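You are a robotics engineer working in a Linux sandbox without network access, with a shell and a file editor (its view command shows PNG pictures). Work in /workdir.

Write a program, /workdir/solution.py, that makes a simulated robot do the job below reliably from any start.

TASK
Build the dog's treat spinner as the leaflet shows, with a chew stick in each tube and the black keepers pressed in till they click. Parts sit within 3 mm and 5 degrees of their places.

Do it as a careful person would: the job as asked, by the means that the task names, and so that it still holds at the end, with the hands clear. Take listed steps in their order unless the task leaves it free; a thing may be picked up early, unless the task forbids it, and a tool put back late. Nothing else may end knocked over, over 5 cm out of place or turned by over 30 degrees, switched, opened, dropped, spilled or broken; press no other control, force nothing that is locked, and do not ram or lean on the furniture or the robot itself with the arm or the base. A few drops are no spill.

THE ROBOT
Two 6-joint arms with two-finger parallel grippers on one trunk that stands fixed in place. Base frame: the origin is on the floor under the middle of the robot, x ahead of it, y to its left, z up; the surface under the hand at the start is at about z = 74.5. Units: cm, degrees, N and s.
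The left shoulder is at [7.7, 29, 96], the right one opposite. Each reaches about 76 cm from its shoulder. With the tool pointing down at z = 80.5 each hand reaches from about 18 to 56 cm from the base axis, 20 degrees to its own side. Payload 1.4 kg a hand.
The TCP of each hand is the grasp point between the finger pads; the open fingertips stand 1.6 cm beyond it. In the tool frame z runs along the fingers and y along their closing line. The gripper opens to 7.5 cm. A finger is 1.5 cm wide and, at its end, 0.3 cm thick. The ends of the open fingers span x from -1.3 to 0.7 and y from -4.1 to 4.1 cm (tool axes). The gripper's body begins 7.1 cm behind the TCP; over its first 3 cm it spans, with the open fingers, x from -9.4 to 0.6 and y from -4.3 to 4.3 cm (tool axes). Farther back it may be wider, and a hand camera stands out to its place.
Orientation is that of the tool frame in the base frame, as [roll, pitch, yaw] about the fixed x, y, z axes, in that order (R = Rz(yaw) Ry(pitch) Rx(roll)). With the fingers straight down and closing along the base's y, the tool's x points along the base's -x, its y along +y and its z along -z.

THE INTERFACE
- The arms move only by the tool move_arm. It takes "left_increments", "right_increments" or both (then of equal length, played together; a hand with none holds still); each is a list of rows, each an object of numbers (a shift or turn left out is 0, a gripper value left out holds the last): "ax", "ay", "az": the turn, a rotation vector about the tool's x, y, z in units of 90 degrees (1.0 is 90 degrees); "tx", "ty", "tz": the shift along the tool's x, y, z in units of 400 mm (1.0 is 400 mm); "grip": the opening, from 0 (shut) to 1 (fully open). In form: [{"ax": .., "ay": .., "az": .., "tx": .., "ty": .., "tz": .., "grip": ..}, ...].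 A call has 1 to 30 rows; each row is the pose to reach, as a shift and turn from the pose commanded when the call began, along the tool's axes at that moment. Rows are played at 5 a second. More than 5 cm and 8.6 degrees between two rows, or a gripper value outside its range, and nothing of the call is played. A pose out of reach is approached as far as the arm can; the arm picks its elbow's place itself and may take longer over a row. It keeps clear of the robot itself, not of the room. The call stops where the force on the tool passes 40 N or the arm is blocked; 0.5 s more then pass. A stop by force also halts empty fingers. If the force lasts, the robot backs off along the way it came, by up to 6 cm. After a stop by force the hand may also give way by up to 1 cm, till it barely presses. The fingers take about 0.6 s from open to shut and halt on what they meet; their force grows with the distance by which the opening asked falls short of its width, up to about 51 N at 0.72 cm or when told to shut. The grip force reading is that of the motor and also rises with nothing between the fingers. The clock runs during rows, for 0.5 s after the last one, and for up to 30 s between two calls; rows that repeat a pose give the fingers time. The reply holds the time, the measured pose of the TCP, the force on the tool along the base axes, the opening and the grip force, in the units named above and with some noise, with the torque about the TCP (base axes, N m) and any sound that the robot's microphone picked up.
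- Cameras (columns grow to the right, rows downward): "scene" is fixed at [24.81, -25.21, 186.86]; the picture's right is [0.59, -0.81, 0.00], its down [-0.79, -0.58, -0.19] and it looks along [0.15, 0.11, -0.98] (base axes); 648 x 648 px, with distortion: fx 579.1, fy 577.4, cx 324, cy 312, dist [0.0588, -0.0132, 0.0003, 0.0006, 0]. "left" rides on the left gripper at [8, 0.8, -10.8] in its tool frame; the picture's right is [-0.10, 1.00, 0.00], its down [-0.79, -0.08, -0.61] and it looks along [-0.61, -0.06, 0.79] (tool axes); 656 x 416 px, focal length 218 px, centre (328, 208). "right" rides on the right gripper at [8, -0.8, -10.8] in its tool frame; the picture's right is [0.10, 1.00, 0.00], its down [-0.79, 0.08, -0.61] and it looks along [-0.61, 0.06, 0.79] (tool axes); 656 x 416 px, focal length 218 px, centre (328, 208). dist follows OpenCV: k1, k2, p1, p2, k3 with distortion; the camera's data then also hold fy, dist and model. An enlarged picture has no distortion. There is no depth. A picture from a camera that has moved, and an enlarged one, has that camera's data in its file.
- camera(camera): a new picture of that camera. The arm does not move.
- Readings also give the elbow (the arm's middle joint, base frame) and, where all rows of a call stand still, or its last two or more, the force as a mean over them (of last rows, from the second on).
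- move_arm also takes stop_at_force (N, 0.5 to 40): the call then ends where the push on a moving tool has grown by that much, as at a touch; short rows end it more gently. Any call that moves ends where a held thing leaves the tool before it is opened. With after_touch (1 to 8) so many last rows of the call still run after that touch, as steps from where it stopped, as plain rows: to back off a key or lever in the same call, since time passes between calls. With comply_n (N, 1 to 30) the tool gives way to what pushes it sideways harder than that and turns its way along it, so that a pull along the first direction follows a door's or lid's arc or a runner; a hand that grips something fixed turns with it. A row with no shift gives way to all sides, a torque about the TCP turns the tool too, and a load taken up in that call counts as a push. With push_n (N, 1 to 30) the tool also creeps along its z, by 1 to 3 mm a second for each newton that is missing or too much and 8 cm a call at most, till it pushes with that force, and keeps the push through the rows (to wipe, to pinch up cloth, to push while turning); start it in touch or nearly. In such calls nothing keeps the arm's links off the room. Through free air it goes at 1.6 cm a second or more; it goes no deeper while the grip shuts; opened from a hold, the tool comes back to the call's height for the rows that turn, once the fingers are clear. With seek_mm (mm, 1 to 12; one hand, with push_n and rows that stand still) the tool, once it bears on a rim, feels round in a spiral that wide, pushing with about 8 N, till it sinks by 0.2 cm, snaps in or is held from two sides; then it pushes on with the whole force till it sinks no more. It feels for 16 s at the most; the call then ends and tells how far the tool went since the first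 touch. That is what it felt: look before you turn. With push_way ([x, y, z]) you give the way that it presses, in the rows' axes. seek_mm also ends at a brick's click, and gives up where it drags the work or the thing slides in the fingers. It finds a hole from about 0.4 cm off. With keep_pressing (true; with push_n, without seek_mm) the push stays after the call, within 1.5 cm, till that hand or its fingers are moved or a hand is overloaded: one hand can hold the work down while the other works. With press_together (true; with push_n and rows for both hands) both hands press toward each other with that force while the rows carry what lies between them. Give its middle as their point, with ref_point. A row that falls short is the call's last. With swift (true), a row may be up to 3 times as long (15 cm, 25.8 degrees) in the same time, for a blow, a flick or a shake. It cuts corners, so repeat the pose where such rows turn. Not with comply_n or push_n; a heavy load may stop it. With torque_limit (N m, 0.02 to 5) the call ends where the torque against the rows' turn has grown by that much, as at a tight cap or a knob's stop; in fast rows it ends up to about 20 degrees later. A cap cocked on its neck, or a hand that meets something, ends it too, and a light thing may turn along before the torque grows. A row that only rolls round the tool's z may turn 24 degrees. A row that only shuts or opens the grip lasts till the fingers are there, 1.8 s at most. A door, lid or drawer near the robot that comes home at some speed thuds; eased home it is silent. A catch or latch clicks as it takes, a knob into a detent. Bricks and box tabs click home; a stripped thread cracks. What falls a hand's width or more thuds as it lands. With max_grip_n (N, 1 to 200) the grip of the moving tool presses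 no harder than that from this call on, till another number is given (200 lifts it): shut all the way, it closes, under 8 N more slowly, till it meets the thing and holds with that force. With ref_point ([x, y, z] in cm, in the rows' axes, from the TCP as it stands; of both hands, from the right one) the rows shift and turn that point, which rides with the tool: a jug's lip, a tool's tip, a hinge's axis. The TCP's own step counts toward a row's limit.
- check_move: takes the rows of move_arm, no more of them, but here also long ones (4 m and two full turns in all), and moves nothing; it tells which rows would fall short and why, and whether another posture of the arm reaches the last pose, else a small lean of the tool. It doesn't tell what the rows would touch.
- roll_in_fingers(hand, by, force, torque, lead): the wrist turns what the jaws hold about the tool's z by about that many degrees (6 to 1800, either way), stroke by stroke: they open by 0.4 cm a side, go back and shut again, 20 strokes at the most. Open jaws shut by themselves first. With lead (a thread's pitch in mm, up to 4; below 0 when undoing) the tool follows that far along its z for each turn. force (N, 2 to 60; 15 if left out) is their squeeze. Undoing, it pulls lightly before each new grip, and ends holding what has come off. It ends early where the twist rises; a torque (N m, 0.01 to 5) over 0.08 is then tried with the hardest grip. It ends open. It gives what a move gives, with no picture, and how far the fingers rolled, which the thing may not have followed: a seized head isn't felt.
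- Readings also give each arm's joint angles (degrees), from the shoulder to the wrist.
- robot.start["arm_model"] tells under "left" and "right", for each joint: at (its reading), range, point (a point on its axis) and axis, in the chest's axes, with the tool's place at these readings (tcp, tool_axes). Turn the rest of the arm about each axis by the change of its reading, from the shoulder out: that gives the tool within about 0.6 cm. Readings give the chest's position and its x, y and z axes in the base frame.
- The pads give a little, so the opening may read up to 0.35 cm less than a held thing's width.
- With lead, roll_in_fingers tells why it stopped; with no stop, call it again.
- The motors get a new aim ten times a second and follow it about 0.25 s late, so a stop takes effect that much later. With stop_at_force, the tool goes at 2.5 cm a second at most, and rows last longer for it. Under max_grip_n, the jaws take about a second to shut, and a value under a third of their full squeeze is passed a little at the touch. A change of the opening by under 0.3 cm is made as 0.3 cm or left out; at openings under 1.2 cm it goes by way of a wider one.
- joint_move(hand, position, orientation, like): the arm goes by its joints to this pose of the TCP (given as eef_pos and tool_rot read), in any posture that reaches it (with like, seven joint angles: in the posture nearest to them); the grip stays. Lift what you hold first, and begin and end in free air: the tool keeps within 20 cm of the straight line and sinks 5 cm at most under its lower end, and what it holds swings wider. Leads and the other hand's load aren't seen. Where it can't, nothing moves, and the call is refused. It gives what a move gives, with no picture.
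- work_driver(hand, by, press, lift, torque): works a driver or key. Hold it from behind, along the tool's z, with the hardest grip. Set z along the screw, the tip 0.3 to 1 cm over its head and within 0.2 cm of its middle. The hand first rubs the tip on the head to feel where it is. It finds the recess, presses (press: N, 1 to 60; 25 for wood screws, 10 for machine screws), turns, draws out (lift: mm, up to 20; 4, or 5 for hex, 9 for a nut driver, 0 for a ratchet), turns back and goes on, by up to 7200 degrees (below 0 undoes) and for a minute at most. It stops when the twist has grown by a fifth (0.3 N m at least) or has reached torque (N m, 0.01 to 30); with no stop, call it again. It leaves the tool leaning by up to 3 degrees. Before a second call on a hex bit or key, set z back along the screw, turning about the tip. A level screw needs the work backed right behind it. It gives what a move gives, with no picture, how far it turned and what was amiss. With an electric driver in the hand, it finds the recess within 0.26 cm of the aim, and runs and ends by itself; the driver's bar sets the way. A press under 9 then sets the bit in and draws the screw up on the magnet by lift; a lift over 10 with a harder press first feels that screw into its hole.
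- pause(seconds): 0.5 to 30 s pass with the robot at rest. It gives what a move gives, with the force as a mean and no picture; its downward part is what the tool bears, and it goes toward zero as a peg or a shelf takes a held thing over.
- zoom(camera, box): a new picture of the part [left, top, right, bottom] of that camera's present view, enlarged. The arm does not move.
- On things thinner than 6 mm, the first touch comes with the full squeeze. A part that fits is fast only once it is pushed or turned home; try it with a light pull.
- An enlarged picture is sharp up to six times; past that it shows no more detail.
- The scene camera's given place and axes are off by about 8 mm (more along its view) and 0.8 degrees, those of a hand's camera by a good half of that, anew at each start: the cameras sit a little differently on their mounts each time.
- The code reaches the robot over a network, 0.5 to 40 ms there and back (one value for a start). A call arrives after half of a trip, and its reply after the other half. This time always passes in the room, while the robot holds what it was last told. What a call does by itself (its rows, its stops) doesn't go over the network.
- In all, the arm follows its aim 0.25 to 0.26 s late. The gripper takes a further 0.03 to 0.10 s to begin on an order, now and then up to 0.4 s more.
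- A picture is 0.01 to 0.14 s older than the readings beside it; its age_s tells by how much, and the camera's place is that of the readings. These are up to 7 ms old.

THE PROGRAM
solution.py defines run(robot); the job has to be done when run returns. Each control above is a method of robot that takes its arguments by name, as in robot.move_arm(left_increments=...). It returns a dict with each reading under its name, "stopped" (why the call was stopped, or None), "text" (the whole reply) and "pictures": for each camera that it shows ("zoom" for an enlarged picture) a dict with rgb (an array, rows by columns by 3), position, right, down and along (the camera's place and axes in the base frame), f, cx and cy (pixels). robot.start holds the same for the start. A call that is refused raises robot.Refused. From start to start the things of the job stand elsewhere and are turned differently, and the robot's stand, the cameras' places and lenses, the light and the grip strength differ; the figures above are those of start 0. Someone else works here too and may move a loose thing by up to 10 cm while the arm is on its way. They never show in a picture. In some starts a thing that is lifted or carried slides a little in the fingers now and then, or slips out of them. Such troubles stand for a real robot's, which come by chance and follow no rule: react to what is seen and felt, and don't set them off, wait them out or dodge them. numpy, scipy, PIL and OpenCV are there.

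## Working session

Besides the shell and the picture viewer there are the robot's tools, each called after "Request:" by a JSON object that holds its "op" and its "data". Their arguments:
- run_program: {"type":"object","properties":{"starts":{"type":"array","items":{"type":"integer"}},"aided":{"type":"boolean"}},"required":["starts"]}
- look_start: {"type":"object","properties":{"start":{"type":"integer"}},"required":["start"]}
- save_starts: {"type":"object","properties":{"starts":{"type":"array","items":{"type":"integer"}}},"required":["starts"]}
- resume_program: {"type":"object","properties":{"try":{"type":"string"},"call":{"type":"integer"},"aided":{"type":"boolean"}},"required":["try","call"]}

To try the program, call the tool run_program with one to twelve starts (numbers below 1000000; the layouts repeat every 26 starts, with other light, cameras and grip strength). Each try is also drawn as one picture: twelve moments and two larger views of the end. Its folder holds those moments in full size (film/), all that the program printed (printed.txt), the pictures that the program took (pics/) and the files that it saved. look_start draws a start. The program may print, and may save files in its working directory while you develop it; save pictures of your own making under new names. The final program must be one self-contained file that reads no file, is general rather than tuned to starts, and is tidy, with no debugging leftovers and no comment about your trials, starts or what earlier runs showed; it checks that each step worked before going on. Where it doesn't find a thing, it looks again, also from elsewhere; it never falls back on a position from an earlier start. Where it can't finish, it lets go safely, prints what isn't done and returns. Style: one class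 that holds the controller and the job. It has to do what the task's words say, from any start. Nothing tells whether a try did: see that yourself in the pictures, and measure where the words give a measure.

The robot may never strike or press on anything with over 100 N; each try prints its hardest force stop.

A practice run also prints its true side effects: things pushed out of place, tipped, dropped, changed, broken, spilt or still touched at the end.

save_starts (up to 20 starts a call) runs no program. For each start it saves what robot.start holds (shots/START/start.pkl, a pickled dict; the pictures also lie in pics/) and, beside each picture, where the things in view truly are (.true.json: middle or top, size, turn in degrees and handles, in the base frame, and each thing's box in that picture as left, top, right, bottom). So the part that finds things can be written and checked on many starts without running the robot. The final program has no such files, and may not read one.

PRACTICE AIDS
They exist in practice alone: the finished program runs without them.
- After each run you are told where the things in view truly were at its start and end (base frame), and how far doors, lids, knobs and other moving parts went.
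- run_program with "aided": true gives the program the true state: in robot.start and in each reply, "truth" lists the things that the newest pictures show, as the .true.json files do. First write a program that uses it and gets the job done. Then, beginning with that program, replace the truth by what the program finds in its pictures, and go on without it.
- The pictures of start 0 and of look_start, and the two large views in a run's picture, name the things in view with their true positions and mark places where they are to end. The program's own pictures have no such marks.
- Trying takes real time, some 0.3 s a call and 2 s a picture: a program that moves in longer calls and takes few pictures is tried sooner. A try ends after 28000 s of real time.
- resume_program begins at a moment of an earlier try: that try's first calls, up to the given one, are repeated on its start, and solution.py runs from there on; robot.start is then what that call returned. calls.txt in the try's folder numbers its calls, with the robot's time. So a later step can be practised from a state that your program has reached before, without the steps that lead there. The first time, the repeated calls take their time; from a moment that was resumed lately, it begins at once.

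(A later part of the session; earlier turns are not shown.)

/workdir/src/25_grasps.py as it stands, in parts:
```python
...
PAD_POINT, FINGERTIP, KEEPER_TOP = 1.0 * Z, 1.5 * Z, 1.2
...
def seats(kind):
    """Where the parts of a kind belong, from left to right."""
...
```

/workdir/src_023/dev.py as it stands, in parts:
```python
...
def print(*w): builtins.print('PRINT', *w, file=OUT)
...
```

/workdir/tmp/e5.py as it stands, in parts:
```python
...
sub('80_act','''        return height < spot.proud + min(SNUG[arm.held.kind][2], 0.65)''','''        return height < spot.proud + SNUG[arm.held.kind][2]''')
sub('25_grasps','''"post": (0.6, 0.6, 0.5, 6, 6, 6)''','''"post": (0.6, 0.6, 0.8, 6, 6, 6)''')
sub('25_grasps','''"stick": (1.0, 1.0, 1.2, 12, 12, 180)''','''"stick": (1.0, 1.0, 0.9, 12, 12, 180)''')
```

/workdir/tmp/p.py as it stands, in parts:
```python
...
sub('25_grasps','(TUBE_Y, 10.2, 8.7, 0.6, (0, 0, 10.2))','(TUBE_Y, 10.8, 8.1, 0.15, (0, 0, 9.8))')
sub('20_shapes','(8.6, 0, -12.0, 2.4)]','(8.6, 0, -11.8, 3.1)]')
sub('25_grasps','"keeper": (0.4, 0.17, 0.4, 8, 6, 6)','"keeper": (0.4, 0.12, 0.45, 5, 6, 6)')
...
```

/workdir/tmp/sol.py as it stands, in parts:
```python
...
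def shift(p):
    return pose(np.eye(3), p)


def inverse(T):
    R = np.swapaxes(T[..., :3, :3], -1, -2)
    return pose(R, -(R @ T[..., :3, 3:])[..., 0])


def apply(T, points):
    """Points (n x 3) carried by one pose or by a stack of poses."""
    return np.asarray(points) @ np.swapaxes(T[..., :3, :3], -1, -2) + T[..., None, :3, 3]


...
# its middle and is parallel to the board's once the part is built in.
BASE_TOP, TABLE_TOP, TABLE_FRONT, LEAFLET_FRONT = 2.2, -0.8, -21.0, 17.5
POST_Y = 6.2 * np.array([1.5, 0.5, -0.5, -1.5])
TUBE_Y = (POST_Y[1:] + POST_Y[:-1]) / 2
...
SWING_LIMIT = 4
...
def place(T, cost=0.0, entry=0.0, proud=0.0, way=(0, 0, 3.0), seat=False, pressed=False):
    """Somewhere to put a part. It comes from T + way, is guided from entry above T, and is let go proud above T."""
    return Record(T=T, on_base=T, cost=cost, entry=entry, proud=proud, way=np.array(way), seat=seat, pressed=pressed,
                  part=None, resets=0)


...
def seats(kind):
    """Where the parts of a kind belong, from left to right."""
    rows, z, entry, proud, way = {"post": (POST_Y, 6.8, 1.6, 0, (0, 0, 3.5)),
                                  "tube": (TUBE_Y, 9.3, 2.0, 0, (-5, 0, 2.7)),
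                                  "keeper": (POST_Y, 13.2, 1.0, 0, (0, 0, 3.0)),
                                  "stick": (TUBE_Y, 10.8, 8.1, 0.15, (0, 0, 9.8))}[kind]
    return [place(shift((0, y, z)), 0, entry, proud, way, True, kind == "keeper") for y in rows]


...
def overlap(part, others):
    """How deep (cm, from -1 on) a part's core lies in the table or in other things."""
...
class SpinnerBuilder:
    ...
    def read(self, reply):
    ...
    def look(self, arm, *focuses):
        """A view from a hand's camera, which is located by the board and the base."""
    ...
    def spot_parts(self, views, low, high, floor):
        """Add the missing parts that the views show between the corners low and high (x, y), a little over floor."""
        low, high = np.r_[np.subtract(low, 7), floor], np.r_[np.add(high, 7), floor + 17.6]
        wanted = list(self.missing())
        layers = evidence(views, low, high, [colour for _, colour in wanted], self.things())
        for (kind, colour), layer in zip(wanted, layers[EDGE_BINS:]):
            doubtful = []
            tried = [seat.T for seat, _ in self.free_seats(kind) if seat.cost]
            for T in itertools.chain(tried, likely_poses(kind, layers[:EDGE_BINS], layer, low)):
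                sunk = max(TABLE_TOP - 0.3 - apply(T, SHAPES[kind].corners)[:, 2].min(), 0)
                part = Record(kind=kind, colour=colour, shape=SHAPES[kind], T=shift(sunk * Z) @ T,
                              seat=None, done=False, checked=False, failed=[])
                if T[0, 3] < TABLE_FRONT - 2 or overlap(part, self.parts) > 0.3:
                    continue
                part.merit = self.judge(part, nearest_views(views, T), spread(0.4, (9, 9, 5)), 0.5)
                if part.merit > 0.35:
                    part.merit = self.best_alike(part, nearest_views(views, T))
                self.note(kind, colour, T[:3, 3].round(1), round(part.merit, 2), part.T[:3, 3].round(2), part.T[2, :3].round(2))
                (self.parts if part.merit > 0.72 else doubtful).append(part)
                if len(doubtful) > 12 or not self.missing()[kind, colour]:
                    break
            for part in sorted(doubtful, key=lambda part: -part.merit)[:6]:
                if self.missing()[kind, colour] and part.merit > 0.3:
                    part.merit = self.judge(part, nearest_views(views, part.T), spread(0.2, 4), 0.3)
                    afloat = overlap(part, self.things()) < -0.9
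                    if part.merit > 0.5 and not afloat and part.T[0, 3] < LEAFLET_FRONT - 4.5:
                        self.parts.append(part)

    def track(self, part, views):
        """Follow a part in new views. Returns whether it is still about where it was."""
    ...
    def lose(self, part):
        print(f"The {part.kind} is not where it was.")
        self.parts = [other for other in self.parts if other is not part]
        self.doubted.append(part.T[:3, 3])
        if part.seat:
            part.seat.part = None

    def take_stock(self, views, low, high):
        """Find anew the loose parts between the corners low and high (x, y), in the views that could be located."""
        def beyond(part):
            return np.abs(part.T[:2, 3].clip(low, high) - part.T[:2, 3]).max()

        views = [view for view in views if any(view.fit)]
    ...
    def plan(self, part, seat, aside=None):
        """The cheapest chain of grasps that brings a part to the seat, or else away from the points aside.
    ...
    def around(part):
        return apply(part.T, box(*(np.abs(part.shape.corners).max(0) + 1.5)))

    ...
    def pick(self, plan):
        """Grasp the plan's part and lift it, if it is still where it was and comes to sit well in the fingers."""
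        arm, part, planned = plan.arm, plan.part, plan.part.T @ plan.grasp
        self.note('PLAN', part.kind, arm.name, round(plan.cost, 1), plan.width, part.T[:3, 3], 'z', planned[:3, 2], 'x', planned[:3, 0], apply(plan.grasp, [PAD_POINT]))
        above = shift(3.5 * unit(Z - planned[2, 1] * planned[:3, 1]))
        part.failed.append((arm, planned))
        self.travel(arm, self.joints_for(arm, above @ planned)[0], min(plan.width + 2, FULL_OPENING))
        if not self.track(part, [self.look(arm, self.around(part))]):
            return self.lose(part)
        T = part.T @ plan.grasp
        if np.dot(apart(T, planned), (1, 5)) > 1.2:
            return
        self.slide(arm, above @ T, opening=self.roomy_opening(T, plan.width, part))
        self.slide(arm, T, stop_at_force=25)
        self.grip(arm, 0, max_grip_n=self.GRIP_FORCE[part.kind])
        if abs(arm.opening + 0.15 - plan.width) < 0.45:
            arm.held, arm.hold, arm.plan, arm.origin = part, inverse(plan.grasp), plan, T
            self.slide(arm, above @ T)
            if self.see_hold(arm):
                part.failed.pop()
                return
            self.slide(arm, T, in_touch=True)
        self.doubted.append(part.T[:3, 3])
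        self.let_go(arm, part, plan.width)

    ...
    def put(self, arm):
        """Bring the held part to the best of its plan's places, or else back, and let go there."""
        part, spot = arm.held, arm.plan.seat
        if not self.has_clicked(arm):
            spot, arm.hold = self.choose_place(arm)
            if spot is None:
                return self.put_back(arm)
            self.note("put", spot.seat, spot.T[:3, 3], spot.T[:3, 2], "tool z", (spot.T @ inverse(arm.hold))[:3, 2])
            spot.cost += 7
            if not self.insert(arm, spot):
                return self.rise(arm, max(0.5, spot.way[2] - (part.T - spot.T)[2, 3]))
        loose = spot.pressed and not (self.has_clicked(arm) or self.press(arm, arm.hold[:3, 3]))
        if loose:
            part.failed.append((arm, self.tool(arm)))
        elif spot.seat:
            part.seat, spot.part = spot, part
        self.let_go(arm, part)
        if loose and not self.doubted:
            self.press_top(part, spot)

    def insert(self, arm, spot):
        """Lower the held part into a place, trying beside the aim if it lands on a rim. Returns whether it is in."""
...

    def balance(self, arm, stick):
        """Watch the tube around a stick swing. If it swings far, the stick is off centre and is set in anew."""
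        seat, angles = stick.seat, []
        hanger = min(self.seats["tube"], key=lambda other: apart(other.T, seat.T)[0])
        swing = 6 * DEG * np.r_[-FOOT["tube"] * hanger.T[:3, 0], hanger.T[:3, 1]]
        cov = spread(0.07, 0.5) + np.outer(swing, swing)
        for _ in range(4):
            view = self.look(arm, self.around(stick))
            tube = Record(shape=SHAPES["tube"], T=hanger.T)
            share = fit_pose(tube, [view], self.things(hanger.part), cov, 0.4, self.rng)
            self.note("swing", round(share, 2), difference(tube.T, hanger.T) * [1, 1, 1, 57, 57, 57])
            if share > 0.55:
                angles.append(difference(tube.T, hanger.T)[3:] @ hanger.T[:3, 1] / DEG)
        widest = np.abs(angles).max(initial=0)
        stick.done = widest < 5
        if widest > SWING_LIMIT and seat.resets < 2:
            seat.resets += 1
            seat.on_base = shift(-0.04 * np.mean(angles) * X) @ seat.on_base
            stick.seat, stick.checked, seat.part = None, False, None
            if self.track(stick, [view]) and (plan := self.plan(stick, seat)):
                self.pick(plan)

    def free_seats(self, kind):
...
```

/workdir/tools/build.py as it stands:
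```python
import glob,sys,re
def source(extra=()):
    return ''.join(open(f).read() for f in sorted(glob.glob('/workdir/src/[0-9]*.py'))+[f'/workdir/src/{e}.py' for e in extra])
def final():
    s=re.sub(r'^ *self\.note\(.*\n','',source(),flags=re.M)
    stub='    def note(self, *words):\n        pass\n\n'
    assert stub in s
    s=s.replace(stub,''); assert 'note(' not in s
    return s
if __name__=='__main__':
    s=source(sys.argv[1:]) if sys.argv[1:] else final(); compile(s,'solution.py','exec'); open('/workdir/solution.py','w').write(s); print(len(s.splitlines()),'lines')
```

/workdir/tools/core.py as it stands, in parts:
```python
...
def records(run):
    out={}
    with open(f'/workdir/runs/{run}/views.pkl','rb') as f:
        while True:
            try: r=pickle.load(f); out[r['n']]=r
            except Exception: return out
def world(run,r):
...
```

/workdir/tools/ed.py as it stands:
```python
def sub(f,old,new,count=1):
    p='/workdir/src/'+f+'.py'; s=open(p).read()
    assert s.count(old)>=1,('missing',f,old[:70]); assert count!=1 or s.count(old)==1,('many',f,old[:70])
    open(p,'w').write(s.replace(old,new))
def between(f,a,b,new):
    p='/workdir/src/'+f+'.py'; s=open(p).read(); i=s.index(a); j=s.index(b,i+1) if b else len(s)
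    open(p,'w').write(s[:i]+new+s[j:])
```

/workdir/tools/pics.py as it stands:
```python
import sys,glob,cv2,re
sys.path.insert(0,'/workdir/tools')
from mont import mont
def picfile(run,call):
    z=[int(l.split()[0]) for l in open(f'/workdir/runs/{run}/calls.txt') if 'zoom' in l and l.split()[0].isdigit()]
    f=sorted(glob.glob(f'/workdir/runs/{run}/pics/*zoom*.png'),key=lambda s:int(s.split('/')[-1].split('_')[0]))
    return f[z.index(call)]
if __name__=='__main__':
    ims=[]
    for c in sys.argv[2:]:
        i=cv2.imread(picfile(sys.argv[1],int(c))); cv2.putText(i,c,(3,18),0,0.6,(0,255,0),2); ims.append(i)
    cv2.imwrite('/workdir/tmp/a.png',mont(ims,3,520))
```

```bash
cd /workdir && cp -r src src_027 && python3 - <<'E'
import sys; sys.path.insert(0,'tools')
from ed import *
sub('25_grasps','part=None, resets=0)','part=None, tried=False, resets=0)')
sub('25_grasps','''"stick": (TUBE_Y, 10.8, 8.1, 0.15, (0, 0, 9.8))}[kind]
    return [place(shift((0, y, z)), 0,''','''"stick": (TUBE_Y, 10.8, 8.1, 0.28, (0, 0, 9.8))}[kind]
    x = 0.1 if kind == "stick" else 0  # A stick settles a little nearer the robot than it is let go.
    return [place(shift((x, y, z)), 0,''')
sub('20_shapes','BASE_TOP, TABLE_TOP, TABLE_FRONT, LEAFLET_FRONT = 2.2, -0.8, -21.0, 17.5','BASE_TOP, TABLE_TOP, TABLE_FRONT, TABLE_END, LEAFLET_FRONT = 2.2, -0.8, -21.0, 60.0, 17.5')
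sub('60_find','if seat.cost]','if seat.tried]')
sub('60_find','''                if T[0, 3] < TABLE_FRONT - 2 or overlap(part, self.parts) > 0.3:
''','''                # Along the table's edges the floor looks much like a stick.
                inside = min(T[0, 3] - TABLE_FRONT, TABLE_END - abs(T[1, 3]))
                if inside < (1.2 if kind == "stick" else -2) or overlap(part, self.parts) > 0.3:
''')
sub('80_act','''            spot.cost += 7
''','''            spot.cost, spot.tried = spot.cost + 7, True
''')
sub('80_act','''        if not self.track(part, [self.look(arm, self.around(part))]):
            return self.lose(part)''','''        if not (self.track(part, [self.look(arm, self.around(part))]) or part.seat):
            return self.lose(part)''')
sub('80_act','''            arm.held, arm.hold, arm.plan, arm.origin = part, inverse(plan.grasp), plan, T
''','''            arm.held, arm.hold, arm.plan, arm.origin = part, inverse(plan.grasp), plan, T
            self.unseat(part)
''')
sub('60_find','''        self.doubted.append(part.T[:3, 3])
        if part.seat:
            part.seat.part = None
''','''        self.doubted.append(part.T[:3, 3])
        self.unseat(part)

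    @staticmethod
    def unseat(part):
        if part.seat:
            part.seat.part = None
        part.seat, part.checked = None, False
''')
sub('90_job','''        if widest > SWING_LIMIT and seat.resets < 2:
            seat.resets += 1
            seat.on_base = shift(-0.04 * np.mean(angles) * X) @ seat.on_base
            stick.seat, stick.checked, seat.part = None, False, None
            if self.track(stick, [view]) and (plan := self.plan(stick, seat)):
                self.pick(plan)
''','''        if widest > SWING_LIMIT and seat.resets < 3 and (plan := self.plan(stick, seat)):
            seat.resets, stick.checked = seat.resets + 1, False
            self.pick(plan)
            if plan.arm.held:
                seat.on_base = shift(-0.04 * np.clip(np.mean(angles), -4, 4) * X) @ seat.on_base
''')
E
sed -n 1,251p src/40_robot.py
```

```text
# ---------------------------------------------------------------- the job

class SpinnerBuilder:
    """Drives the two arms and their cameras through the whole assembly."""

    GRIP_FORCE = {"post": 200, "keeper": 200, "tube": 30, "stick": 20}
    SURVEY_LINES = (-4, 7, -13, -1, 14, -9)
    JOINT_ERRORS = np.array([1, 1, 2, 2, 1.8, 2.2]) * DEG
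    PLAY = np.r_[[0.12] * 3, [0.3 * DEG] * 3]

    def __init__(self, robot):
        self.robot = robot
        self.rng = np.random.default_rng(0)
        self.board = Record(kind="board", shape=SHAPES["board"], T=np.eye(4))
        self.base = Record(kind="base", shape=SHAPES["base"], T=np.eye(4))
        self.parts, self.doubted = [], []
        self.clicks = self.surveys = self.stalls = 0
        self.seats = {kind: seats(kind) for kind in ("post", "tube", "keeper", "stick")}
        self.arms = [Record(name=name, first=7 + 18 * k, held=None, misses=0, mat=np.full(3, 110.0))
                     for k, name in enumerate(SIDE)]
        self.moving, self.press_limit = self.arms[0], 23
        self.read(robot.start)
        for arm in self.arms:
            arm.mount = inverse(arm.reading) @ camera_pose(robot.start["pictures"][arm.name])
            arm.command, arm.command_doubt = arm.reading, spread(0.03, 0.05)
        # A Kalman filter holds where the board lies (x, y, z, yaw), where the base lies on it (x, y, yaw) and,
        # for each arm, the errors of its joint readings, the error of its camera's mount and its present play.
        per_arm = np.r_[self.JOINT_ERRORS, [0.4] * 3, [0.5 * DEG] * 3, self.PLAY]
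        self.state = np.r_[ARM_LENGTH, 0, TABLE_HEIGHT - TABLE_TOP, np.zeros(40)]
        self.cov = np.diag(np.r_[0, 0, 0, 0, 0.1, 0.1, 0.3 * DEG, per_arm, per_arm] ** 2)

    # ------------------------------------------------------------ where the arms are

    def read(self, reply):
        self.reply = reply
        sounds = [line for line in reply["text"].splitlines() if line.startswith("heard")]
        self.clicks += any("snap" in sound or "click" in sound for sound in sounds)
        for arm in self.arms:
            R = Rotation.from_euler("xyz", reply[arm.name + "_tool_rot"], degrees=True).as_matrix()
            arm.reading = pose(R, reply[arm.name + "_eef_pos"])
            arm.opening = reply[arm.name + "_gripper_width"]
            arm.force = np.array(reply[arm.name + "_force"])
            arm.q = solve_arm(arm.name, arm.reading)[0]
            if arm.held:
                arm.held.T = self.tool(arm) @ arm.hold

    def stand(self, state=None):
        """Pose of the robot's base frame."""
        state = self.state if state is None else state
        return inverse(pose(rot(2, state[3]), state[:3]))

    @staticmethod
    def base_pose(state):
        return pose(rot(2, state[6]), (state[4], state[5], 0))

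    def unsettle(self, shifts):
        """Allow for the base, and a little for the board, having been pushed by about that many cm."""
        self.cov[:7, :7] += np.diag((shifts * np.array([0.2, 0.2, 0, 0.3 * DEG, 1, 1, 4 * DEG])) ** 2)

    def things(self, ignored=None):
        return [thing for thing in [self.board, self.base] + self.parts if thing is not ignored]

    def tool(self, arm, q=None, state=None):
        """True pose of the tool when the joints read q."""
        state = self.state if state is None else state
        errors, _, play = state[arm.first:arm.first + 18].reshape(3, 6)
        T = arm_frames(arm.name, (arm.q if q is None else q) + errors)[-1]
        return self.stand(state) @ T @ twist(play, -8 * Z)

    def aim(self, arm):
        """True pose at which the tool would be if it did not trail its command."""
        return self.tool(arm, solve_arm(arm.name, arm.command)[0])

    def mount(self, arm, state=None):
        state = self.state if state is None else state
        return twist(state[arm.first + 6:arm.first + 12], arm.mount[:3, 3]) @ arm.mount

    def camera(self, arm, state=None):
        return self.tool(arm, state=state) @ self.mount(arm, state)

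    def joints_for(self, arm, T):
        """Joint readings that put the tool truly at T, and their margin in degrees."""
        errors, _, play = self.state[arm.first:arm.first + 18].reshape(3, 6)
        q, margin = solve_arm(arm.name, inverse(self.stand()) @ T @ inverse(twist(play, -8 * Z)))
        return q - errors, np.minimum(margin, joint_margin(q - errors))

    def forget(self, first, sizes, keep=0.0):
        """Keep only a share of what is known of the errors that the state holds from first on."""
        k = first + np.arange(len(sizes))
        self.state[k] *= keep
        self.cov[k] *= keep
        self.cov[:, k] *= keep
        self.cov[k, k] += (1 - keep ** 2) * sizes ** 2

    # ------------------------------------------------------------ moving

    def send(self, arm, rows, **options):
        """One call of move_arm. Raises InterruptedError if it is stopped or the held part is gone."""
        self.moving, before = arm, arm.reading
        self.read(self.robot.move_arm(**{arm.name + "_increments": rows}, **options))
        self.forget(arm.first + 12, self.PLAY, np.exp(-0.02 - np.dot(apart(arm.reading, before), (0.05, 1))))
        if self.reply["stopped"]:
            self.halted(arm, self.reply["stopped"])

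    @staticmethod
    def halted(arm, reason):
        """Break off after a stop, which leaves the arm's command about where the arm is."""
        arm.command, arm.command_doubt = arm.reading, spread(0.5, 1.0)
        raise InterruptedError(reason)

    def drive(self, arm, joints, opening=None, in_touch=False, **options):
        """Play a list of joint readings as rows."""
        for first in range(0, len(joints), 30):
            chunk, rows = arm_frames(arm.name, np.array(joints[first:first + 30]))[-1], []
            for D in inverse(arm.command) @ chunk:
                values = np.r_[Rotation.from_matrix(D[:3, :3]).as_rotvec() / (90 * DEG), D[:3, 3] / 40]
                rows.append(dict(zip(("ax", "ay", "az", "tx", "ty", "tz"), values.tolist())))
            if opening is not None:
                rows[0]["grip"] = float(np.clip(opening / FULL_OPENING, 0, 1))
            self.send(arm, rows, **options)
            if not in_touch and np.dot(apart(arm.reading, chunk[-1]), (1, 10)) > 6:
                self.halted(arm, "the arm has fallen short")
            self.follow_command(arm, chunk[-1], in_touch)
            if arm.held and arm.opening < EMPTY_OPENING:
                raise InterruptedError(f"the {arm.held.kind} has slipped out")
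            if "leant on" in self.reply["text"]:
                raise InterruptedError("the arm has touched something")

    @staticmethod
    def follow_command(arm, command, in_touch):
        """Keep track of the pose that rows start from; in free air the readings scatter around it."""
        carry, way = np.eye(6), command[:3, 3] - arm.command[:3, 3]
        carry[:3, 3:] = np.cross(way, np.eye(3))
        doubt = carry @ arm.command_doubt @ carry.T + spread(0.01, 0.02)
        gain = doubt @ np.linalg.inv(doubt + spread(0.08, 0.25) * (1 + np.linalg.norm(way) / 5)) * (not in_touch)
        arm.command = twist(gain @ difference(arm.reading, command), command[:3, 3]) @ command
        arm.command_doubt = doubt - gain @ doubt

    def grip(self, arm, opening, **options):
        self.send(arm, [{"grip": float(np.clip(opening / FULL_OPENING, 0, 1))}] * 2, **options)

    def slide(self, arm, T, step=1.5, **options):
        """Move the tool to T in a straight line, step cm a row."""
        start = self.aim(arm)
        v = difference(T, start)
        count = int(max(np.linalg.norm(v[:3]) / step, np.linalg.norm(v[3:]) / (4 * DEG))) + 1
        shares = np.r_[np.arange(1, count + 1) / (count + 0.25), 1]
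        self.drive(arm, self.joints_for(arm, twist(shares[:, None] * v, start[:3, 3]) @ start)[0], **options)

    def bear(self, arm, poses, point, force):
        """Take the tool through the poses, aimed so far past them that it exerts a force at a point (in its own frame).

        The joints give way unevenly, so an aim straight below would also push sideways.
        """
        errors = self.state[arm.first:arm.first + 6]
        joints = [q + joint_torques(arm.name, q + errors, point, force) / JOINT_STIFFNESS
                  for q in self.joints_for(arm, np.reshape(poses, (-1, 4, 4)))[0]]
        self.drive(arm, self.rows_between(arm, [solve_arm(arm.name, arm.command)[0]] + joints, 0.5), in_touch=True)

    @staticmethod
    def rows_between(arm, corners, step=3.5):
        """Joint readings along straight lines in joint space, spaced as rows may be."""
        rows = []
        for a, b in zip(corners, corners[1:]):
            T = arm_frames(arm.name, np.linspace(a, b, 13))[-1]
            moves = np.linalg.norm(np.diff(T[:, :3, 3], axis=0), axis=1)
            turns = np.linalg.norm(np.diff(T[:, :3, :3], axis=0), axis=(1, 2)) / np.sqrt(2) / DEG
            rows += list(np.linspace(a, b, int(12 * np.maximum(moves, turns / 2.1).max() / step) + 2)[1:])
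        return np.array(rows)

    def room_along(self, arm, joints, obstacles, opening, horizon):
        """Least room of the arm, the hand and what it holds at each of the joint readings."""
        T = self.tool(arm, joints)
        balls = hand_balls(round(opening, 1), 0)
        if arm.held:
            skin = apply(arm.hold, arm.held.shape.skin)
            balls = np.vstack([balls, np.c_[skin, np.full(len(skin), 0.1)]])
        links, radii = arm_balls(arm.name, joints)
        centres = np.concatenate([apply(T, balls[:, :3]), apply(self.stand(), links)], 1)
        return clearance(centres, np.r_[balls[:, 3], radii], obstacles, horizon).min(1)

    def route(self, arm, goal, opening):
        """A short, roomy way through joint space to the goal, or None.

        It comes as the rows before and after the fingers go to the opening; rows are short where room is tight.
        """
        obstacles, start, wanted = self.obstacles(arm.held), arm.q, 2.5
        at_ends = np.r_[self.room_along(arm, start[None], obstacles, arm.opening, wanted),
                        self.room_along(arm, goal[None], obstacles, opening, wanted)]
        ends = self.tool(arm, np.array([start, goal]))

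        def departures(q, T):
            """Corners by which the arm may leave a pose: none, straight up, backwards, or by folding."""
            above, margin = self.joints_for(arm, shift(np.outer((3.5, 7, 10.5, 14, 17.5), Z)) @ T)
            behind, spare = self.joints_for(arm, T[None] @ shift(-8 * Z))
            folds = np.pad([(6, 0), (13, 0), (19, 0), (27, 0), (15, 25), (40, 0)], ((0, 0), (1, 3))) * DEG
            lifts = [above[:count] for count in range(len(above) + 1) if (margin[:count] > 1).all()]
            return lifts + [[corner] for corner in (*behind[spare > 1], *(q - folds))]

        ways = [np.clip([start, *a, *b[::-1], goal], np.minimum(JOINT_LOW, start), np.maximum(JOINT_HIGH, start))
                for a in departures(start, ends[0]) for b in departures(goal, ends[1])]
        ways.sort(key=lambda way: np.linalg.norm(np.diff(way, axis=0) * (4, 4, 3, 2, 2, 1), axis=1).sum())
        best, least = None, -1.8
        for way in ways:
            joints = np.vstack([start, self.rows_between(arm, way, 1.2)])
            if wrist_reach(joints).min() < min(wrist_reach(start), wrist_reach(goal), 9) - 1:
                continue
            gone = np.linalg.norm(self.tool(arm, joints)[:, None, :3, 3] - ends[:, :3, 3], axis=2)
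            needed = (at_ends - 0.4 + 0.15 * gone).min(1).clip(max=wanted)
            room = after = self.room_along(arm, joints, obstacles, arm.opening, wanted)
            if opening != arm.opening:
                after = self.room_along(arm, joints, obstacles, opening, wanted)
            k = np.argmax(np.minimum(room, after))
            room = np.r_[room[:k + 1], after[k + 1:]]
            spare = (room - needed).min()
            if spare > least and (room > np.minimum(needed, 0.3)).all() and after[k] > min(room[k] - 0.01, 0.3):
                time = np.cumsum(np.interp(room, (1.3, wanted), (1, 0.34))).astype(int)
                kept = np.diff(time, prepend=-1) > 0
                best, least = ([*joints[:k][kept[:k]], joints[k]], [*joints[k:][kept[k:]], goal]), spare
                if spare > -0.01:
                    break
        return best

    def travel(self, arm, goal, opening=None):
        """Go through free air to the joint readings goal, with the other arm out of the way."""
        if goal is not REST[arm.name]:
            self.rest(self.other(arm))
        same = opening is None or abs(opening - arm.opening) < 0.3
        for _ in range(3):
            legs = self.route(arm, goal, arm.opening if same else opening)
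            if legs and same:
                return self.drive(arm, legs[0] + legs[1])
            if legs:
                self.drive(arm, legs[0][1:])
                return self.drive(arm, 3 * legs[0][-1:] + legs[1], opening)
            self.rise(arm, 5)
        raise InterruptedError("there is no clear way")

    def rise(self, arm, height):
        """Lift the tool along the faces of its fingers, as far as it can go up to height."""
        T = self.tool(arm)
        steps = shift(np.linspace(0, height, 6)[:, None] * unit(Z - T[2, 1] * T[:3, 1])) @ T
        self.slide(arm, steps[np.cumprod(self.joints_for(arm, steps[1:])[1] > -2).sum()])

    def other(self, arm):
        return self.arms[arm is self.arms[0]]

    def rest(self, arm):
        if np.abs(arm.q - REST[arm.name]).max() > 5 * DEG:
            self.travel(arm, REST[arm.name])
```

```bash
cd /workdir && cat > tmp/rs.py <<'E'
import sys; sys.path.insert(0,'tools')
from core import *
for run in ('027_start119','027_start120','026_start123','026_start114','024_start106','024_start107','023_start22'):
    R=records(run); n=max(R)
    for y in range(3):
        b,arm=world(run,R[n]); seat=b.seats['stick'][y]
        if not seat.part: continue
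        for p in b.parts:
            if p.seat: p.T=p.seat.T
        pl=b.plan(seat.part,seat)
        print(run,y,pl and (pl.arm.name,round(float(pl.cost),1),(seat.T@pl.grasp)[:3,2],(seat.T@pl.grasp)[:3,0],apply(pl.grasp,[PAD_POINT])))
E
python3 tmp/rs.py; cat src/dev.py; sed -n 15,44p src/25_grasps.py
```

```text
027_start119 0 ('right', 15.2, array([ 0.17,  0.62, -0.77]), array([-0.2 , -0.74, -0.64]), array([[0. , 0. , 4.2]]))
027_start119 1 ('right', 10.8, array([ 0.25,  0.43, -0.87]), array([-0.43, -0.75, -0.5 ]), array([[0. , 0. , 4.2]]))
027_start120 0 ('left', 11.6, array([ 0.25, -0.43, -0.87]), array([-0.43,  0.75, -0.5 ]), array([[0. , 0. , 4.2]]))
027_start120 1 ('right', 15.2, array([ 0.17,  0.62, -0.77]), array([-0.2 , -0.74, -0.64]), array([[0. , 0. , 4.2]]))
027_start120 2 ('right', 10.9, array([ 0.25,  0.43, -0.87]), array([-0.43, -0.75, -0.5 ]), array([[0. , 0. , 4.2]]))
026_start123 0 ('left', 25.7, array([ 0.54, -0.54, -0.64]), array([-0.46,  0.45, -0.77]), array([[0. , 0. , 4.2]]))
026_start123 1 ('right', 25.9, array([ 0.66,  0.38, -0.64]), array([-0.56, -0.32, -0.77]), array([[0. , 0. , 4.2]]))
026_start123 2 ('right', 25.6, array([ 0.54,  0.54, -0.64]), array([-0.45, -0.46, -0.77]), array([[0. , 0. , 4.2]]))
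026_start114 0 ('left', 11.6, array([ 0.35, -0.35, -0.87]), array([-0.61,  0.61, -0.5 ]), array([[0. , 0. , 4.2]]))
026_start114 1 ('left', 15.3, array([ 0.32, -0.56, -0.77]), array([-0.38,  0.66, -0.64]), array([[0. , 0. , 4.2]]))
026_start114 2 ('left', 16.0, array([ 0.45, -0.45, -0.77]), array([-0.54,  0.54, -0.64]), array([[0. , 0. , 4.2]]))
024_start106 0 ('left', 25.7, array([ 0.54, -0.54, -0.64]), array([-0.45,  0.46, -0.77]), array([[0. , 0. , 4.2]]))
024_start106 1 ('left', 26.1, array([ 0.66, -0.38, -0.64]), array([-0.56,  0.32, -0.77]), array([[0. , 0. , 4.2]]))
024_start106 2 ('right', 26.0, array([ 0.66,  0.38, -0.64]), array([-0.56, -0.32, -0.77]), array([[0. , 0. , 4.2]]))
024_start107 0 ('left', 9.6, array([ 0.09, -0.33, -0.94]), array([-0.24,  0.91, -0.34]), array([[0. , 0. , 4.2]]))
024_start107 1 ('left', 10.1, array([ 0.17, -0.3 , -0.94]), array([-0.47,  0.81, -0.34]), array([[0. , 0. , 4.2]]))
024_start107 2 ('left', 10.8, array([ 0.13, -0.48, -0.87]), array([-0.22,  0.84, -0.5 ]), array([[0. , 0. , 4.2]]))
023_start22 0 ('right', 10.1, array([ 0.17,  0.3 , -0.94]), array([-0.47, -0.81, -0.34]), array([[0. , 0. , 4.2]]))
023_start22 1 ('right', 9.5, array([ 0.  ,  0.34, -0.94]), array([-0.  , -0.94, -0.34]), array([[0. , 0. , 4.2]]))
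023_start22 2 ('right', 9.5, array([ 0.09,  0.33, -0.94]), array([-0.24, -0.91, -0.34]), array([[0. , 0. , 4.2]]))
import pickle, time, traceback, builtins
np.set_printoptions(precision=2, suppress=True, linewidth=200, legacy='1.25')
OUT = open('log.txt', 'w', buffering=1); VIEWS = open('views.pkl', 'wb')
def print(*w): builtins.print('PRINT', *w, file=OUT)
_mt = make_tile
def make_tile(picture, view):
    t = _mt(picture, view); t.picture = picture; return t
class Spy:
    def __init__(s, robot, b=None): s.r = robot; s.start = robot.start; s.Refused = robot.Refused; s.n = 0; s.truth = None
    def __getattr__(s, name):
        def f(**k):
            s.n += 1
            if s.n == 1400: raise SystemExit
            r = getattr(s.r, name)(**k)
            if name == 'zoom': r['pictures']['zoom']['call'] = s.n
            if 'truth' in r and r['truth']: s.truth = r['truth']
            return r
        return f
class Dev(SpinnerBuilder):
    def note(self, *w): builtins.print(self.robot.n, *w, file=OUT)
    def extra(self):
        r = self.reply; return [l for l in r['text'].splitlines() if not l.startswith(('left', 'right', 'time', 'chest', 'stops so'))]
    def drive(self, arm, joints, opening=None, in_touch=False, **o):
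        super().drive(arm, joints, opening, in_touch, **o)
        if len(joints): self.note('  drive', arm.name[0], len(joints), 't%.0f' % self.reply['time'], self.tool(arm)[:3, 3], 'err', difference(arm.reading, arm_frames(arm.name, np.array(joints[-1]))[-1]) * [1, 1, 1, 57, 57, 57], 'F', arm.force)
    def send(self, arm, rows, **o):
        try: super().send(arm, rows, **o)
        finally:
            if self.extra(): self.note('EXTRA', *self.extra())
    def recover(self):
        self.troubles = getattr(self, 'troubles', 0) + 1
        if self.troubles > 12: raise SystemExit
        super().recover()
    def grip(self, arm, opening, **o):
        super().grip(arm, opening, **o); self.note('  grip', opening, arm.opening, self.reply[arm.name + '_grasp_force'], 'F', arm.force)
    def look(self, arm, *f):
        before = self.state.copy(), self.cov.copy()
        v = super().look(arm, *f)
        pickle.dump(dict(n=self.robot.n, arm=arm.name, q=arm.q, opening=arm.opening, before=before, state=self.state, T=v.T, blinds=v.blinds, mat=v.mat, fit=v.fit, truth=self.robot.truth,
                         pics=[{k: x for k, x in t.picture.items() if k != 'rgb'} for t in v.tiles], hold=arm.hold if arm.held else None,
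                         parts=[(p.kind, p.colour, p.T, p.seat.on_base if p.seat else None, p is arm.held) for p in self.parts]), VIEWS); VIEWS.flush()
        return v
def run(robot):
    b = Dev(Spy(robot))
    try: b.build()
    except BaseException: b.note('CRASH', traceback.format_exc())
    try: b.note('TRUTH', [(t['name'][-5:], t['centre'], t.get('tilt')) for t in robot.camera(camera='scene').get('truth', [])])
    except Exception: pass
    import resource; b.note('END cpu', time.process_time(), 'rss', resource.getrusage(resource.RUSAGE_SELF).ru_maxrss // 1024)

def like_turns(kind):
    """The turns that leave a part as it is."""
    if kind == "stick":
        return pose(np.array([rot(2, a * DEG) @ rot(0, b * DEG) for b in (0, 180) for a in range(0, 360, 15)]))
    return pose(rot(2, [0, np.pi]))


def grasp_lines(kind):
    """Closing directions of a part, each with the width, the points that the pads may aim at, and a cost."""
    def points(*axes):
        return np.array(list(itertools.product(*axes)), float)

    if kind == "post":
        along = (-3.8, -2, 0, 1.5, 3, 4.2, 5.4)
        return [(X, 4.0, points([0], (-0.4, 0, 0.4), along), 0),
                (Y, 1.8, points((-1, 0, 1), [0], (-2, 0, 1.5, 3)), 1.5),
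                (X, 4.0, points([0], (-0.95, 0.95), (-2, 0, 2)), 4),
                (X, 2.8, points([0], [0], (-5.5, -5.9)), 4),
                *((rot(2, a * DEG) @ X, 4.4, points([0], [0], along), 6) for a in (-24, 24))]
    if kind == "keeper":
        return [(X, 4.0, points([0], (-0.5, -0.25, 0, 0.25, 0.5), (0.2, 0.5, 0.8, 1.0)), 0),
                (Y, 1.8, points((-1.9, -1.6, -1.1, -0.4, 0.4, 1.1, 1.6, 1.9), [0], (0.2, 0.6, 0.9, 1.15)), 0),
                *((line, 1.4, points([1.5], (-0.2, 0.2), [0.5]), 0) for line in (Z, -Z))]
    if kind == "tube":
        return [(rot(2, a * DEG) @ X, 3.8, points([0], [0], (-3.7, -2, 0, 2, 3, 4)), 0) for a in range(0, 180, 15)]
    return [(X, 2.0, points([0], [0], (0, 2, 3.6, 4.2)), 0)]


@functools.lru_cache(None)
```

```bash
cd /workdir && cp src/dev.py tmp/dev_plain.py && python3 - <<'E'
s=open('src/dev.py').read()
s=s.replace("    def grip(self, arm, opening, **o):","""    def balance(self, arm, stick):
        global SWING_LIMIT
        SWING_LIMIT = 4 if stick.seat.resets else -1
        super().balance(arm, stick)
    def grip(self, arm, opening, **o):""").replace('1400','1700')
open('src/dev.py','w').write(s)
E
python3 tools/build.py dev; df -h /workdir | tail -1; du -sh runs
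```

```text
2045 lines
/dev/vda        252G  6.1G   76G   8% /
4.6G	runs
```

Request:
{"op": "run_program", "data": {"starts": [119,122,124,125,126]}}

```text
start 119: the program ran to its end; ended at 1099 s after 1046 calls; force stops 0; side effects: none; picture: runs/028_start119/film.png
truly, at the start (base frame, cm): forked post middle [34.8, 9.3, 76.2], turned -31.0 degrees; forked post middle [53.3, 23.4, 76.2], turned -65.0 degrees; forked post middle [34.7, 19.1, 81.5], turned -74.0 degrees; forked post middle [51.5, 7.3, 78.0], turned -90.0 degrees; treat tube middle [51.3, -36.1, 80.0], turned -160.0 degrees; chew stick middle [38.2, -28.5, 80.1], turned -90.0 degrees; treat tube middle [53.8, -28.3, 80.0], turned 89.0 degrees; chew stick middle [38.2, -35.5, 80.1], turned -90.0 degrees; treat tube middle [42.7, -55.7, 76.4], turned -163.0 degrees; chew stick middle [38.2, -42.5, 80.1], turned -90.0 degrees; axle keeper middle [33.9, 27.5, 76.2], turned 172.0 degrees; axle keeper middle [42.2, 20.5, 76.2], turned -21.0 degrees; axle keeper middle [34.3, -8.2, 76.2], turned -136.0 degrees; axle keeper middle [38.9, 0.7, 76.2], turned 93.0 degrees; spinner work board middle [50.7, -7.5, 75.9], turned -90.0 degrees; spinner base middle [50.7, -7.5, 76.4], turned -90.0 degrees
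truly, at the end (base frame, cm): forked post middle [50.7, -4.4, 82.1], turned -90.0 degrees; forked post middle [50.7, 1.8, 82.1], turned -90.0 degrees; forked post middle [50.7, -10.6, 82.1], turned -90.0 degrees; forked post middle [50.7, -16.8, 82.1], turned 89.0 degrees; treat tube middle [50.7, -1.3, 84.6], turned -90.0 degrees; chew stick middle [50.9, -1.3, 86.1], turned -102.0 degrees; treat tube middle [50.7, -7.5, 84.6], turned 90.0 degrees; chew stick middle [50.7, -13.8, 86.1], turned -44.0 degrees; treat tube middle [50.7, -13.7, 84.6], turned -90.0 degrees; chew stick middle [50.8, -7.6, 86.1], turned -31.0 degrees; axle keeper middle [50.7, 1.8, 88.5], turned 90.0 degrees; axle keeper middle [50.7, -4.4, 88.5], turned -90.0 degrees; axle keeper middle [50.7, -10.6, 88.5], turned 90.0 degrees; axle keeper middle [50.7, -16.8, 88.5], turned -91.0 degrees; tea towel middle [25.0, 70.2, 88.2], its own corners [[8.3, 81.5, 88.0], [8.5, 81.1, 88.2], [9.2, 81.2, 88.3], [9.6, 81.2, 88.6]], 27% lying open; ironing board middle [15.0, 70.0, 43.9], turned 0.0 degrees

start 122: the program ran to its end; ended at 1169 s after 1039 calls; force stops 0; side effects: none; picture: runs/028_start122/film.png
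truly, at the start (base frame, cm): forked post middle [50.4, 33.0, 81.5], turned 167.0 degrees; forked post middle [52.9, 24.6, 76.2], turned -68.0 degrees; forked post middle [54.8, 15.3, 76.2], turned 12.0 degrees; forked post middle [38.2, 12.5, 77.4], turned -35.0 degrees; treat tube middle [35.3, -50.9, 76.4], turned 176.0 degrees; chew stick middle [38.2, -23.5, 80.1], turned -90.0 degrees; treat tube middle [34.1, -9.3, 80.0], turned 118.0 degrees; chew stick middle [38.2, -30.5, 80.1], turned -90.0 degrees; treat tube middle [54.1, -28.6, 80.0], turned 132.0 degrees; chew stick middle [38.2, -37.5, 80.1], turned -90.0 degrees; axle keeper middle [43.1, 33.9, 76.2], turned -23.0 degrees; axle keeper middle [32.6, 19.0, 75.8], turned -178.0 degrees; axle keeper middle [38.2, 23.7, 76.6], turned -90.0 degrees; axle keeper middle [36.7, 13.9, 76.2], turned -79.0 degrees; spinner work board middle [50.7, -2.5, 75.9], turned -90.0 degrees; spinner base middle [50.7, -2.5, 76.4], turned -90.0 degrees
truly, at the end (base frame, cm): forked post middle [50.7, -11.8, 82.1], turned -90.0 degrees; forked post middle [50.7, -5.6, 82.1], turned -90.0 degrees; forked post middle [50.7, 0.6, 82.1], turned -90.0 degrees; forked post middle [50.7, 6.8, 82.1], turned 90.0 degrees; treat tube middle [50.7, 3.7, 84.6], turned -90.0 degrees; chew stick middle [50.8, -2.5, 86.1], turned -151.0 degrees; treat tube middle [50.7, -2.5, 84.6], turned 89.0 degrees; chew stick middle [50.9, -8.7, 86.1], turned -150.0 degrees; treat tube middle [50.7, -8.8, 84.6], turned -90.0 degrees; chew stick middle [50.8, 3.6, 86.1], turned -61.0 degrees; axle keeper middle [50.7, 0.6, 88.5], turned 90.0 degrees; axle keeper middle [50.7, -11.8, 88.5], turned -90.0 degrees; axle keeper middle [50.7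, -5.6, 88.5], turned -90.0 degrees; axle keeper middle [50.7, 6.8, 88.5], turned 90.0 degrees; tea towel middle [25.0, 75.2, 88.2], its own corners [[8.3, 86.5, 88.0], [8.5, 86.1, 88.2], [9.2, 86.2, 88.3], [9.6, 86.2, 88.6]], 27% lying open; ironing board middle [15.0, 75.0, 43.9], turned 0.0 degrees

start 124: the program ran to its end; ended at 1199 s after 1113 calls; force stops 0; side effects: none; picture: runs/028_start124/film.png
truly, at the start (base frame, cm): forked post middle [50.8, 43.8, 77.1], turned 180.0 degrees; forked post middle [32.8, 28.0, 76.0], turned 0.0 degrees; forked post middle [32.6, 48.6, 75.9], turned -24.0 degrees; forked post middle [40.3, 18.9, 77.4], turned -12.0 degrees; treat tube middle [52.5, -35.4, 79.2], turned -117.0 degrees; chew stick middle [38.2, -13.5, 80.1], turned -90.0 degrees; treat tube middle [37.8, 4.3, 80.0], turned 82.0 degrees; chew stick middle [38.2, -20.5, 80.1], turned -90.0 degrees; treat tube middle [51.0, -22.2, 80.0], turned 171.0 degrees; chew stick middle [38.2, -27.5, 80.1], turned -90.0 degrees; axle keeper middle [55.4, 27.9, 76.2], turned 151.0 degrees; axle keeper middle [54.9, 40.3, 76.2], turned 1.0 degrees; axle keeper middle [35.3, 17.8, 76.2], turned 155.0 degrees; axle keeper middle [42.1, 34.3, 76.2], turned 133.0 degrees; spinner work board middle [50.7, 7.5, 75.9], turned -90.0 degrees; spinner base middle [50.7, 7.5, 76.4], turned -90.0 degrees
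truly, at the end (base frame, cm): forked post middle [50.7, 10.6, 82.1], turned -90.0 degrees; forked post middle [50.7, -1.8, 82.1], turned 90.0 degrees; forked post middle [50.7, 4.4, 82.1], turned -90.0 degrees; forked post middle [50.7, 16.8, 82.1], turned -90.0 degrees; treat tube middle [50.7, 13.7, 84.6], turned -90.0 degrees; chew stick middle [50.7, 13.7, 86.1], turned -59.0 degrees; treat tube middle [50.6, 7.5, 84.7], turned 89.0 degrees; chew stick middle [51.0, 7.6, 86.1], turned -60.0 degrees; treat tube middle [50.7, 1.3, 84.6], turned -90.0 degrees; chew stick middle [50.8, 1.4, 86.1], turned -76.0 degrees; axle keeper middle [50.7, 10.6, 88.5], turned 90.0 degrees; axle keeper middle [50.7, -1.8, 88.5], turned -90.0 degrees; axle keeper middle [50.7, 4.4, 88.5], turned 90.0 degrees; axle keeper middle [50.7, 16.8, 88.5], turned 90.0 degrees; tea towel middle [25.0, 85.2, 88.2], its own corners [[8.3, 96.5, 88.0], [8.5, 96.1, 88.2], [9.2, 96.2, 88.3], [9.6, 96.2, 88.6]], 27% lying open

start 125: the program ran to its end; ended at 1539 s after 1417 calls; force stops 0; side effects: none; picture: runs/028_start125/film.png
truly, at the start (base frame, cm): forked post middle [45.3, 14.1, 77.0], turned 180.0 degrees; forked post middle [42.2, 21.9, 75.9], turned 0.0 degrees; forked post middle [46.0, -3.6, 76.2], turned -11.0 degrees; forked post middle [63.5, 10.7, 76.2], turned -148.0 degrees; treat tube middle [49.4, -55.3, 76.4], turned 169.0 degrees; chew stick middle [48.2, -28.5, 80.1], turned -90.0 degrees; treat tube middle [45.2, -10.7, 80.0], turned -131.0 degrees; chew stick middle [48.2, -35.5, 80.1], turned -90.0 degrees; treat tube middle [59.6, -34.8, 80.0], turned -69.0 degrees; chew stick middle [48.2, -42.5, 80.1], turned -90.0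 degrees; axle keeper middle [44.0, 4.9, 76.2], turned -164.0 degrees; axle keeper middle [66.1, 24.5, 76.2], turned -46.0 degrees; axle keeper middle [45.4, 10.2, 76.2], turned 107.0 degrees; axle keeper middle [52.6, 22.4, 76.2], turned 160.0 degrees; tea towel middle [35.0, 70.2, 88.2], its own corners [[18.3, 81.5, 88.0], [18.5, 81.1, 88.2], [19.2, 81.2, 88.3], [19.6, 81.2, 88.6]], 27% lying open; ironing board middle [25.0, 70.0, 43.9], turned 0.0 degrees
truly, at the end (base frame, cm): forked post middle [60.7, 1.8, 82.1], turned 90.0 degrees; forked post middle [60.7, -10.6, 82.1], turned -90.0 degrees; forked post middle [60.7, -16.8, 82.1], turned 90.0 degrees; forked post middle [60.7, -4.4, 82.1], turned -90.0 degrees; treat tube middle [60.7, -1.2, 84.6], turned -89.0 degrees; chew stick middle [60.8, -13.7, 86.1], turned -89.0 degrees; treat tube middle [60.6, -7.5, 84.7], turned -90.0 degrees; chew stick middle [60.8, -1.2, 86.1], turned -31.0 degrees; treat tube middle [60.7, -13.7, 84.6], turned 90.0 degrees; chew stick middle [61.1, -7.5, 86.1], turned -75.0 degrees; axle keeper middle [60.7, -16.8, 88.5], turned 90.0 degrees; axle keeper middle [60.7, -10.6, 88.5], turned 90.0 degrees; axle keeper middle [60.7, -4.4, 88.5], turned 90.0 degrees; axle keeper middle [60.7, 1.8, 88.5], turned 90.0 degrees; tea towel middle [35.0, 70.2, 88.2], its own corners [[18.3, 81.5, 88.0], [18.5, 81.1, 88.2], [19.2, 81.2, 88.3], [19.6, 81.2, 88.6]], 27% lying open; ironing board middle [25.0, 70.0, 43.9], turned 0.0 degrees

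start 126: the program ran to its end; ended at 1097 s after 974 calls; force stops 0; side effects: none; picture: runs/028_start126/film.png
truly, at the start (base frame, cm): forked post middle [53.3, 19.2, 81.5], turned -65.0 degrees; forked post middle [49.1, 5.2, 77.5], turned 66.0 degrees; forked post middle [32.9, -4.0, 76.2], turned -89.0 degrees; forked post middle [53.6, 24.5, 81.5], turned 124.0 degrees; treat tube middle [43.6, -44.0, 80.0], turned 101.0 degrees; chew stick middle [33.2, -33.5, 80.1], turned -90.0 degrees; treat tube middle [33.3, -13.3, 80.0], turned 87.0 degrees; chew stick middle [33.2, -40.5, 80.1], turned -90.0 degrees; treat tube middle [28.2, -61.8, 76.4], turned -18.0 degrees; chew stick middle [33.2, -47.5, 80.1], turned -90.0 degrees; axle keeper middle [29.4, 27.4, 76.2], turned 153.0 degrees; axle keeper middle [44.5, 4.6, 76.2], turned -39.0 degrees; axle keeper middle [36.8, 6.1, 76.2], turned 104.0 degrees; axle keeper middle [30.3, 4.5, 76.2], turned -6.0 degrees; tea towel middle [20.0, 65.2, 88.2], its own corners [[3.3, 76.5, 88.0], [3.5, 76.1, 88.2], [4.2, 76.2, 88.3], [4.6, 76.2, 88.6]], 27% lying open; spinner base middle [45.7, -12.5, 76.4], turned -90.0 degrees
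truly, at the end (base frame, cm): forked post middle [45.7, -9.4, 82.1], turned -90.0 degrees; forked post middle [45.7, -21.8, 82.1], turned -90.0 degrees; forked post middle [45.7, -3.2, 82.1], turned -90.0 degrees; forked post middle [45.7, -15.6, 82.1], turned 90.0 degrees; treat tube middle [45.7, -6.3, 84.6], turned -90.0 degrees; chew stick middle [45.8, -18.7, 86.1], turned 149.0 degrees; treat tube middle [45.7, -12.5, 84.6], turned 90.0 degrees; chew stick middle [45.7, -12.5, 86.1], turned -13.0 degrees; treat tube middle [45.7, -18.6, 84.6], turned -90.0 degrees; chew stick middle [45.9, -6.4, 86.1], turned -61.0 degrees; axle keeper middle [45.7, -15.6, 88.5], turned 90.0 degrees; axle keeper middle [45.7, -9.4, 88.5], turned 88.0 degrees; axle keeper middle [45.7, -3.2, 88.5], turned 90.0 degrees; axle keeper middle [45.7, -21.8, 88.5], turned -90.0 degrees; tea towel middle [20.0, 65.2, 88.2], its own corners [[3.3, 76.5, 88.0], [3.5, 76.1, 88.2], [4.2, 76.2, 88.3], [4.6, 76.2, 88.6]], 27% lying open; ironing board middle [10.0, 65.0, 43.9], turned 0.0 degrees
```

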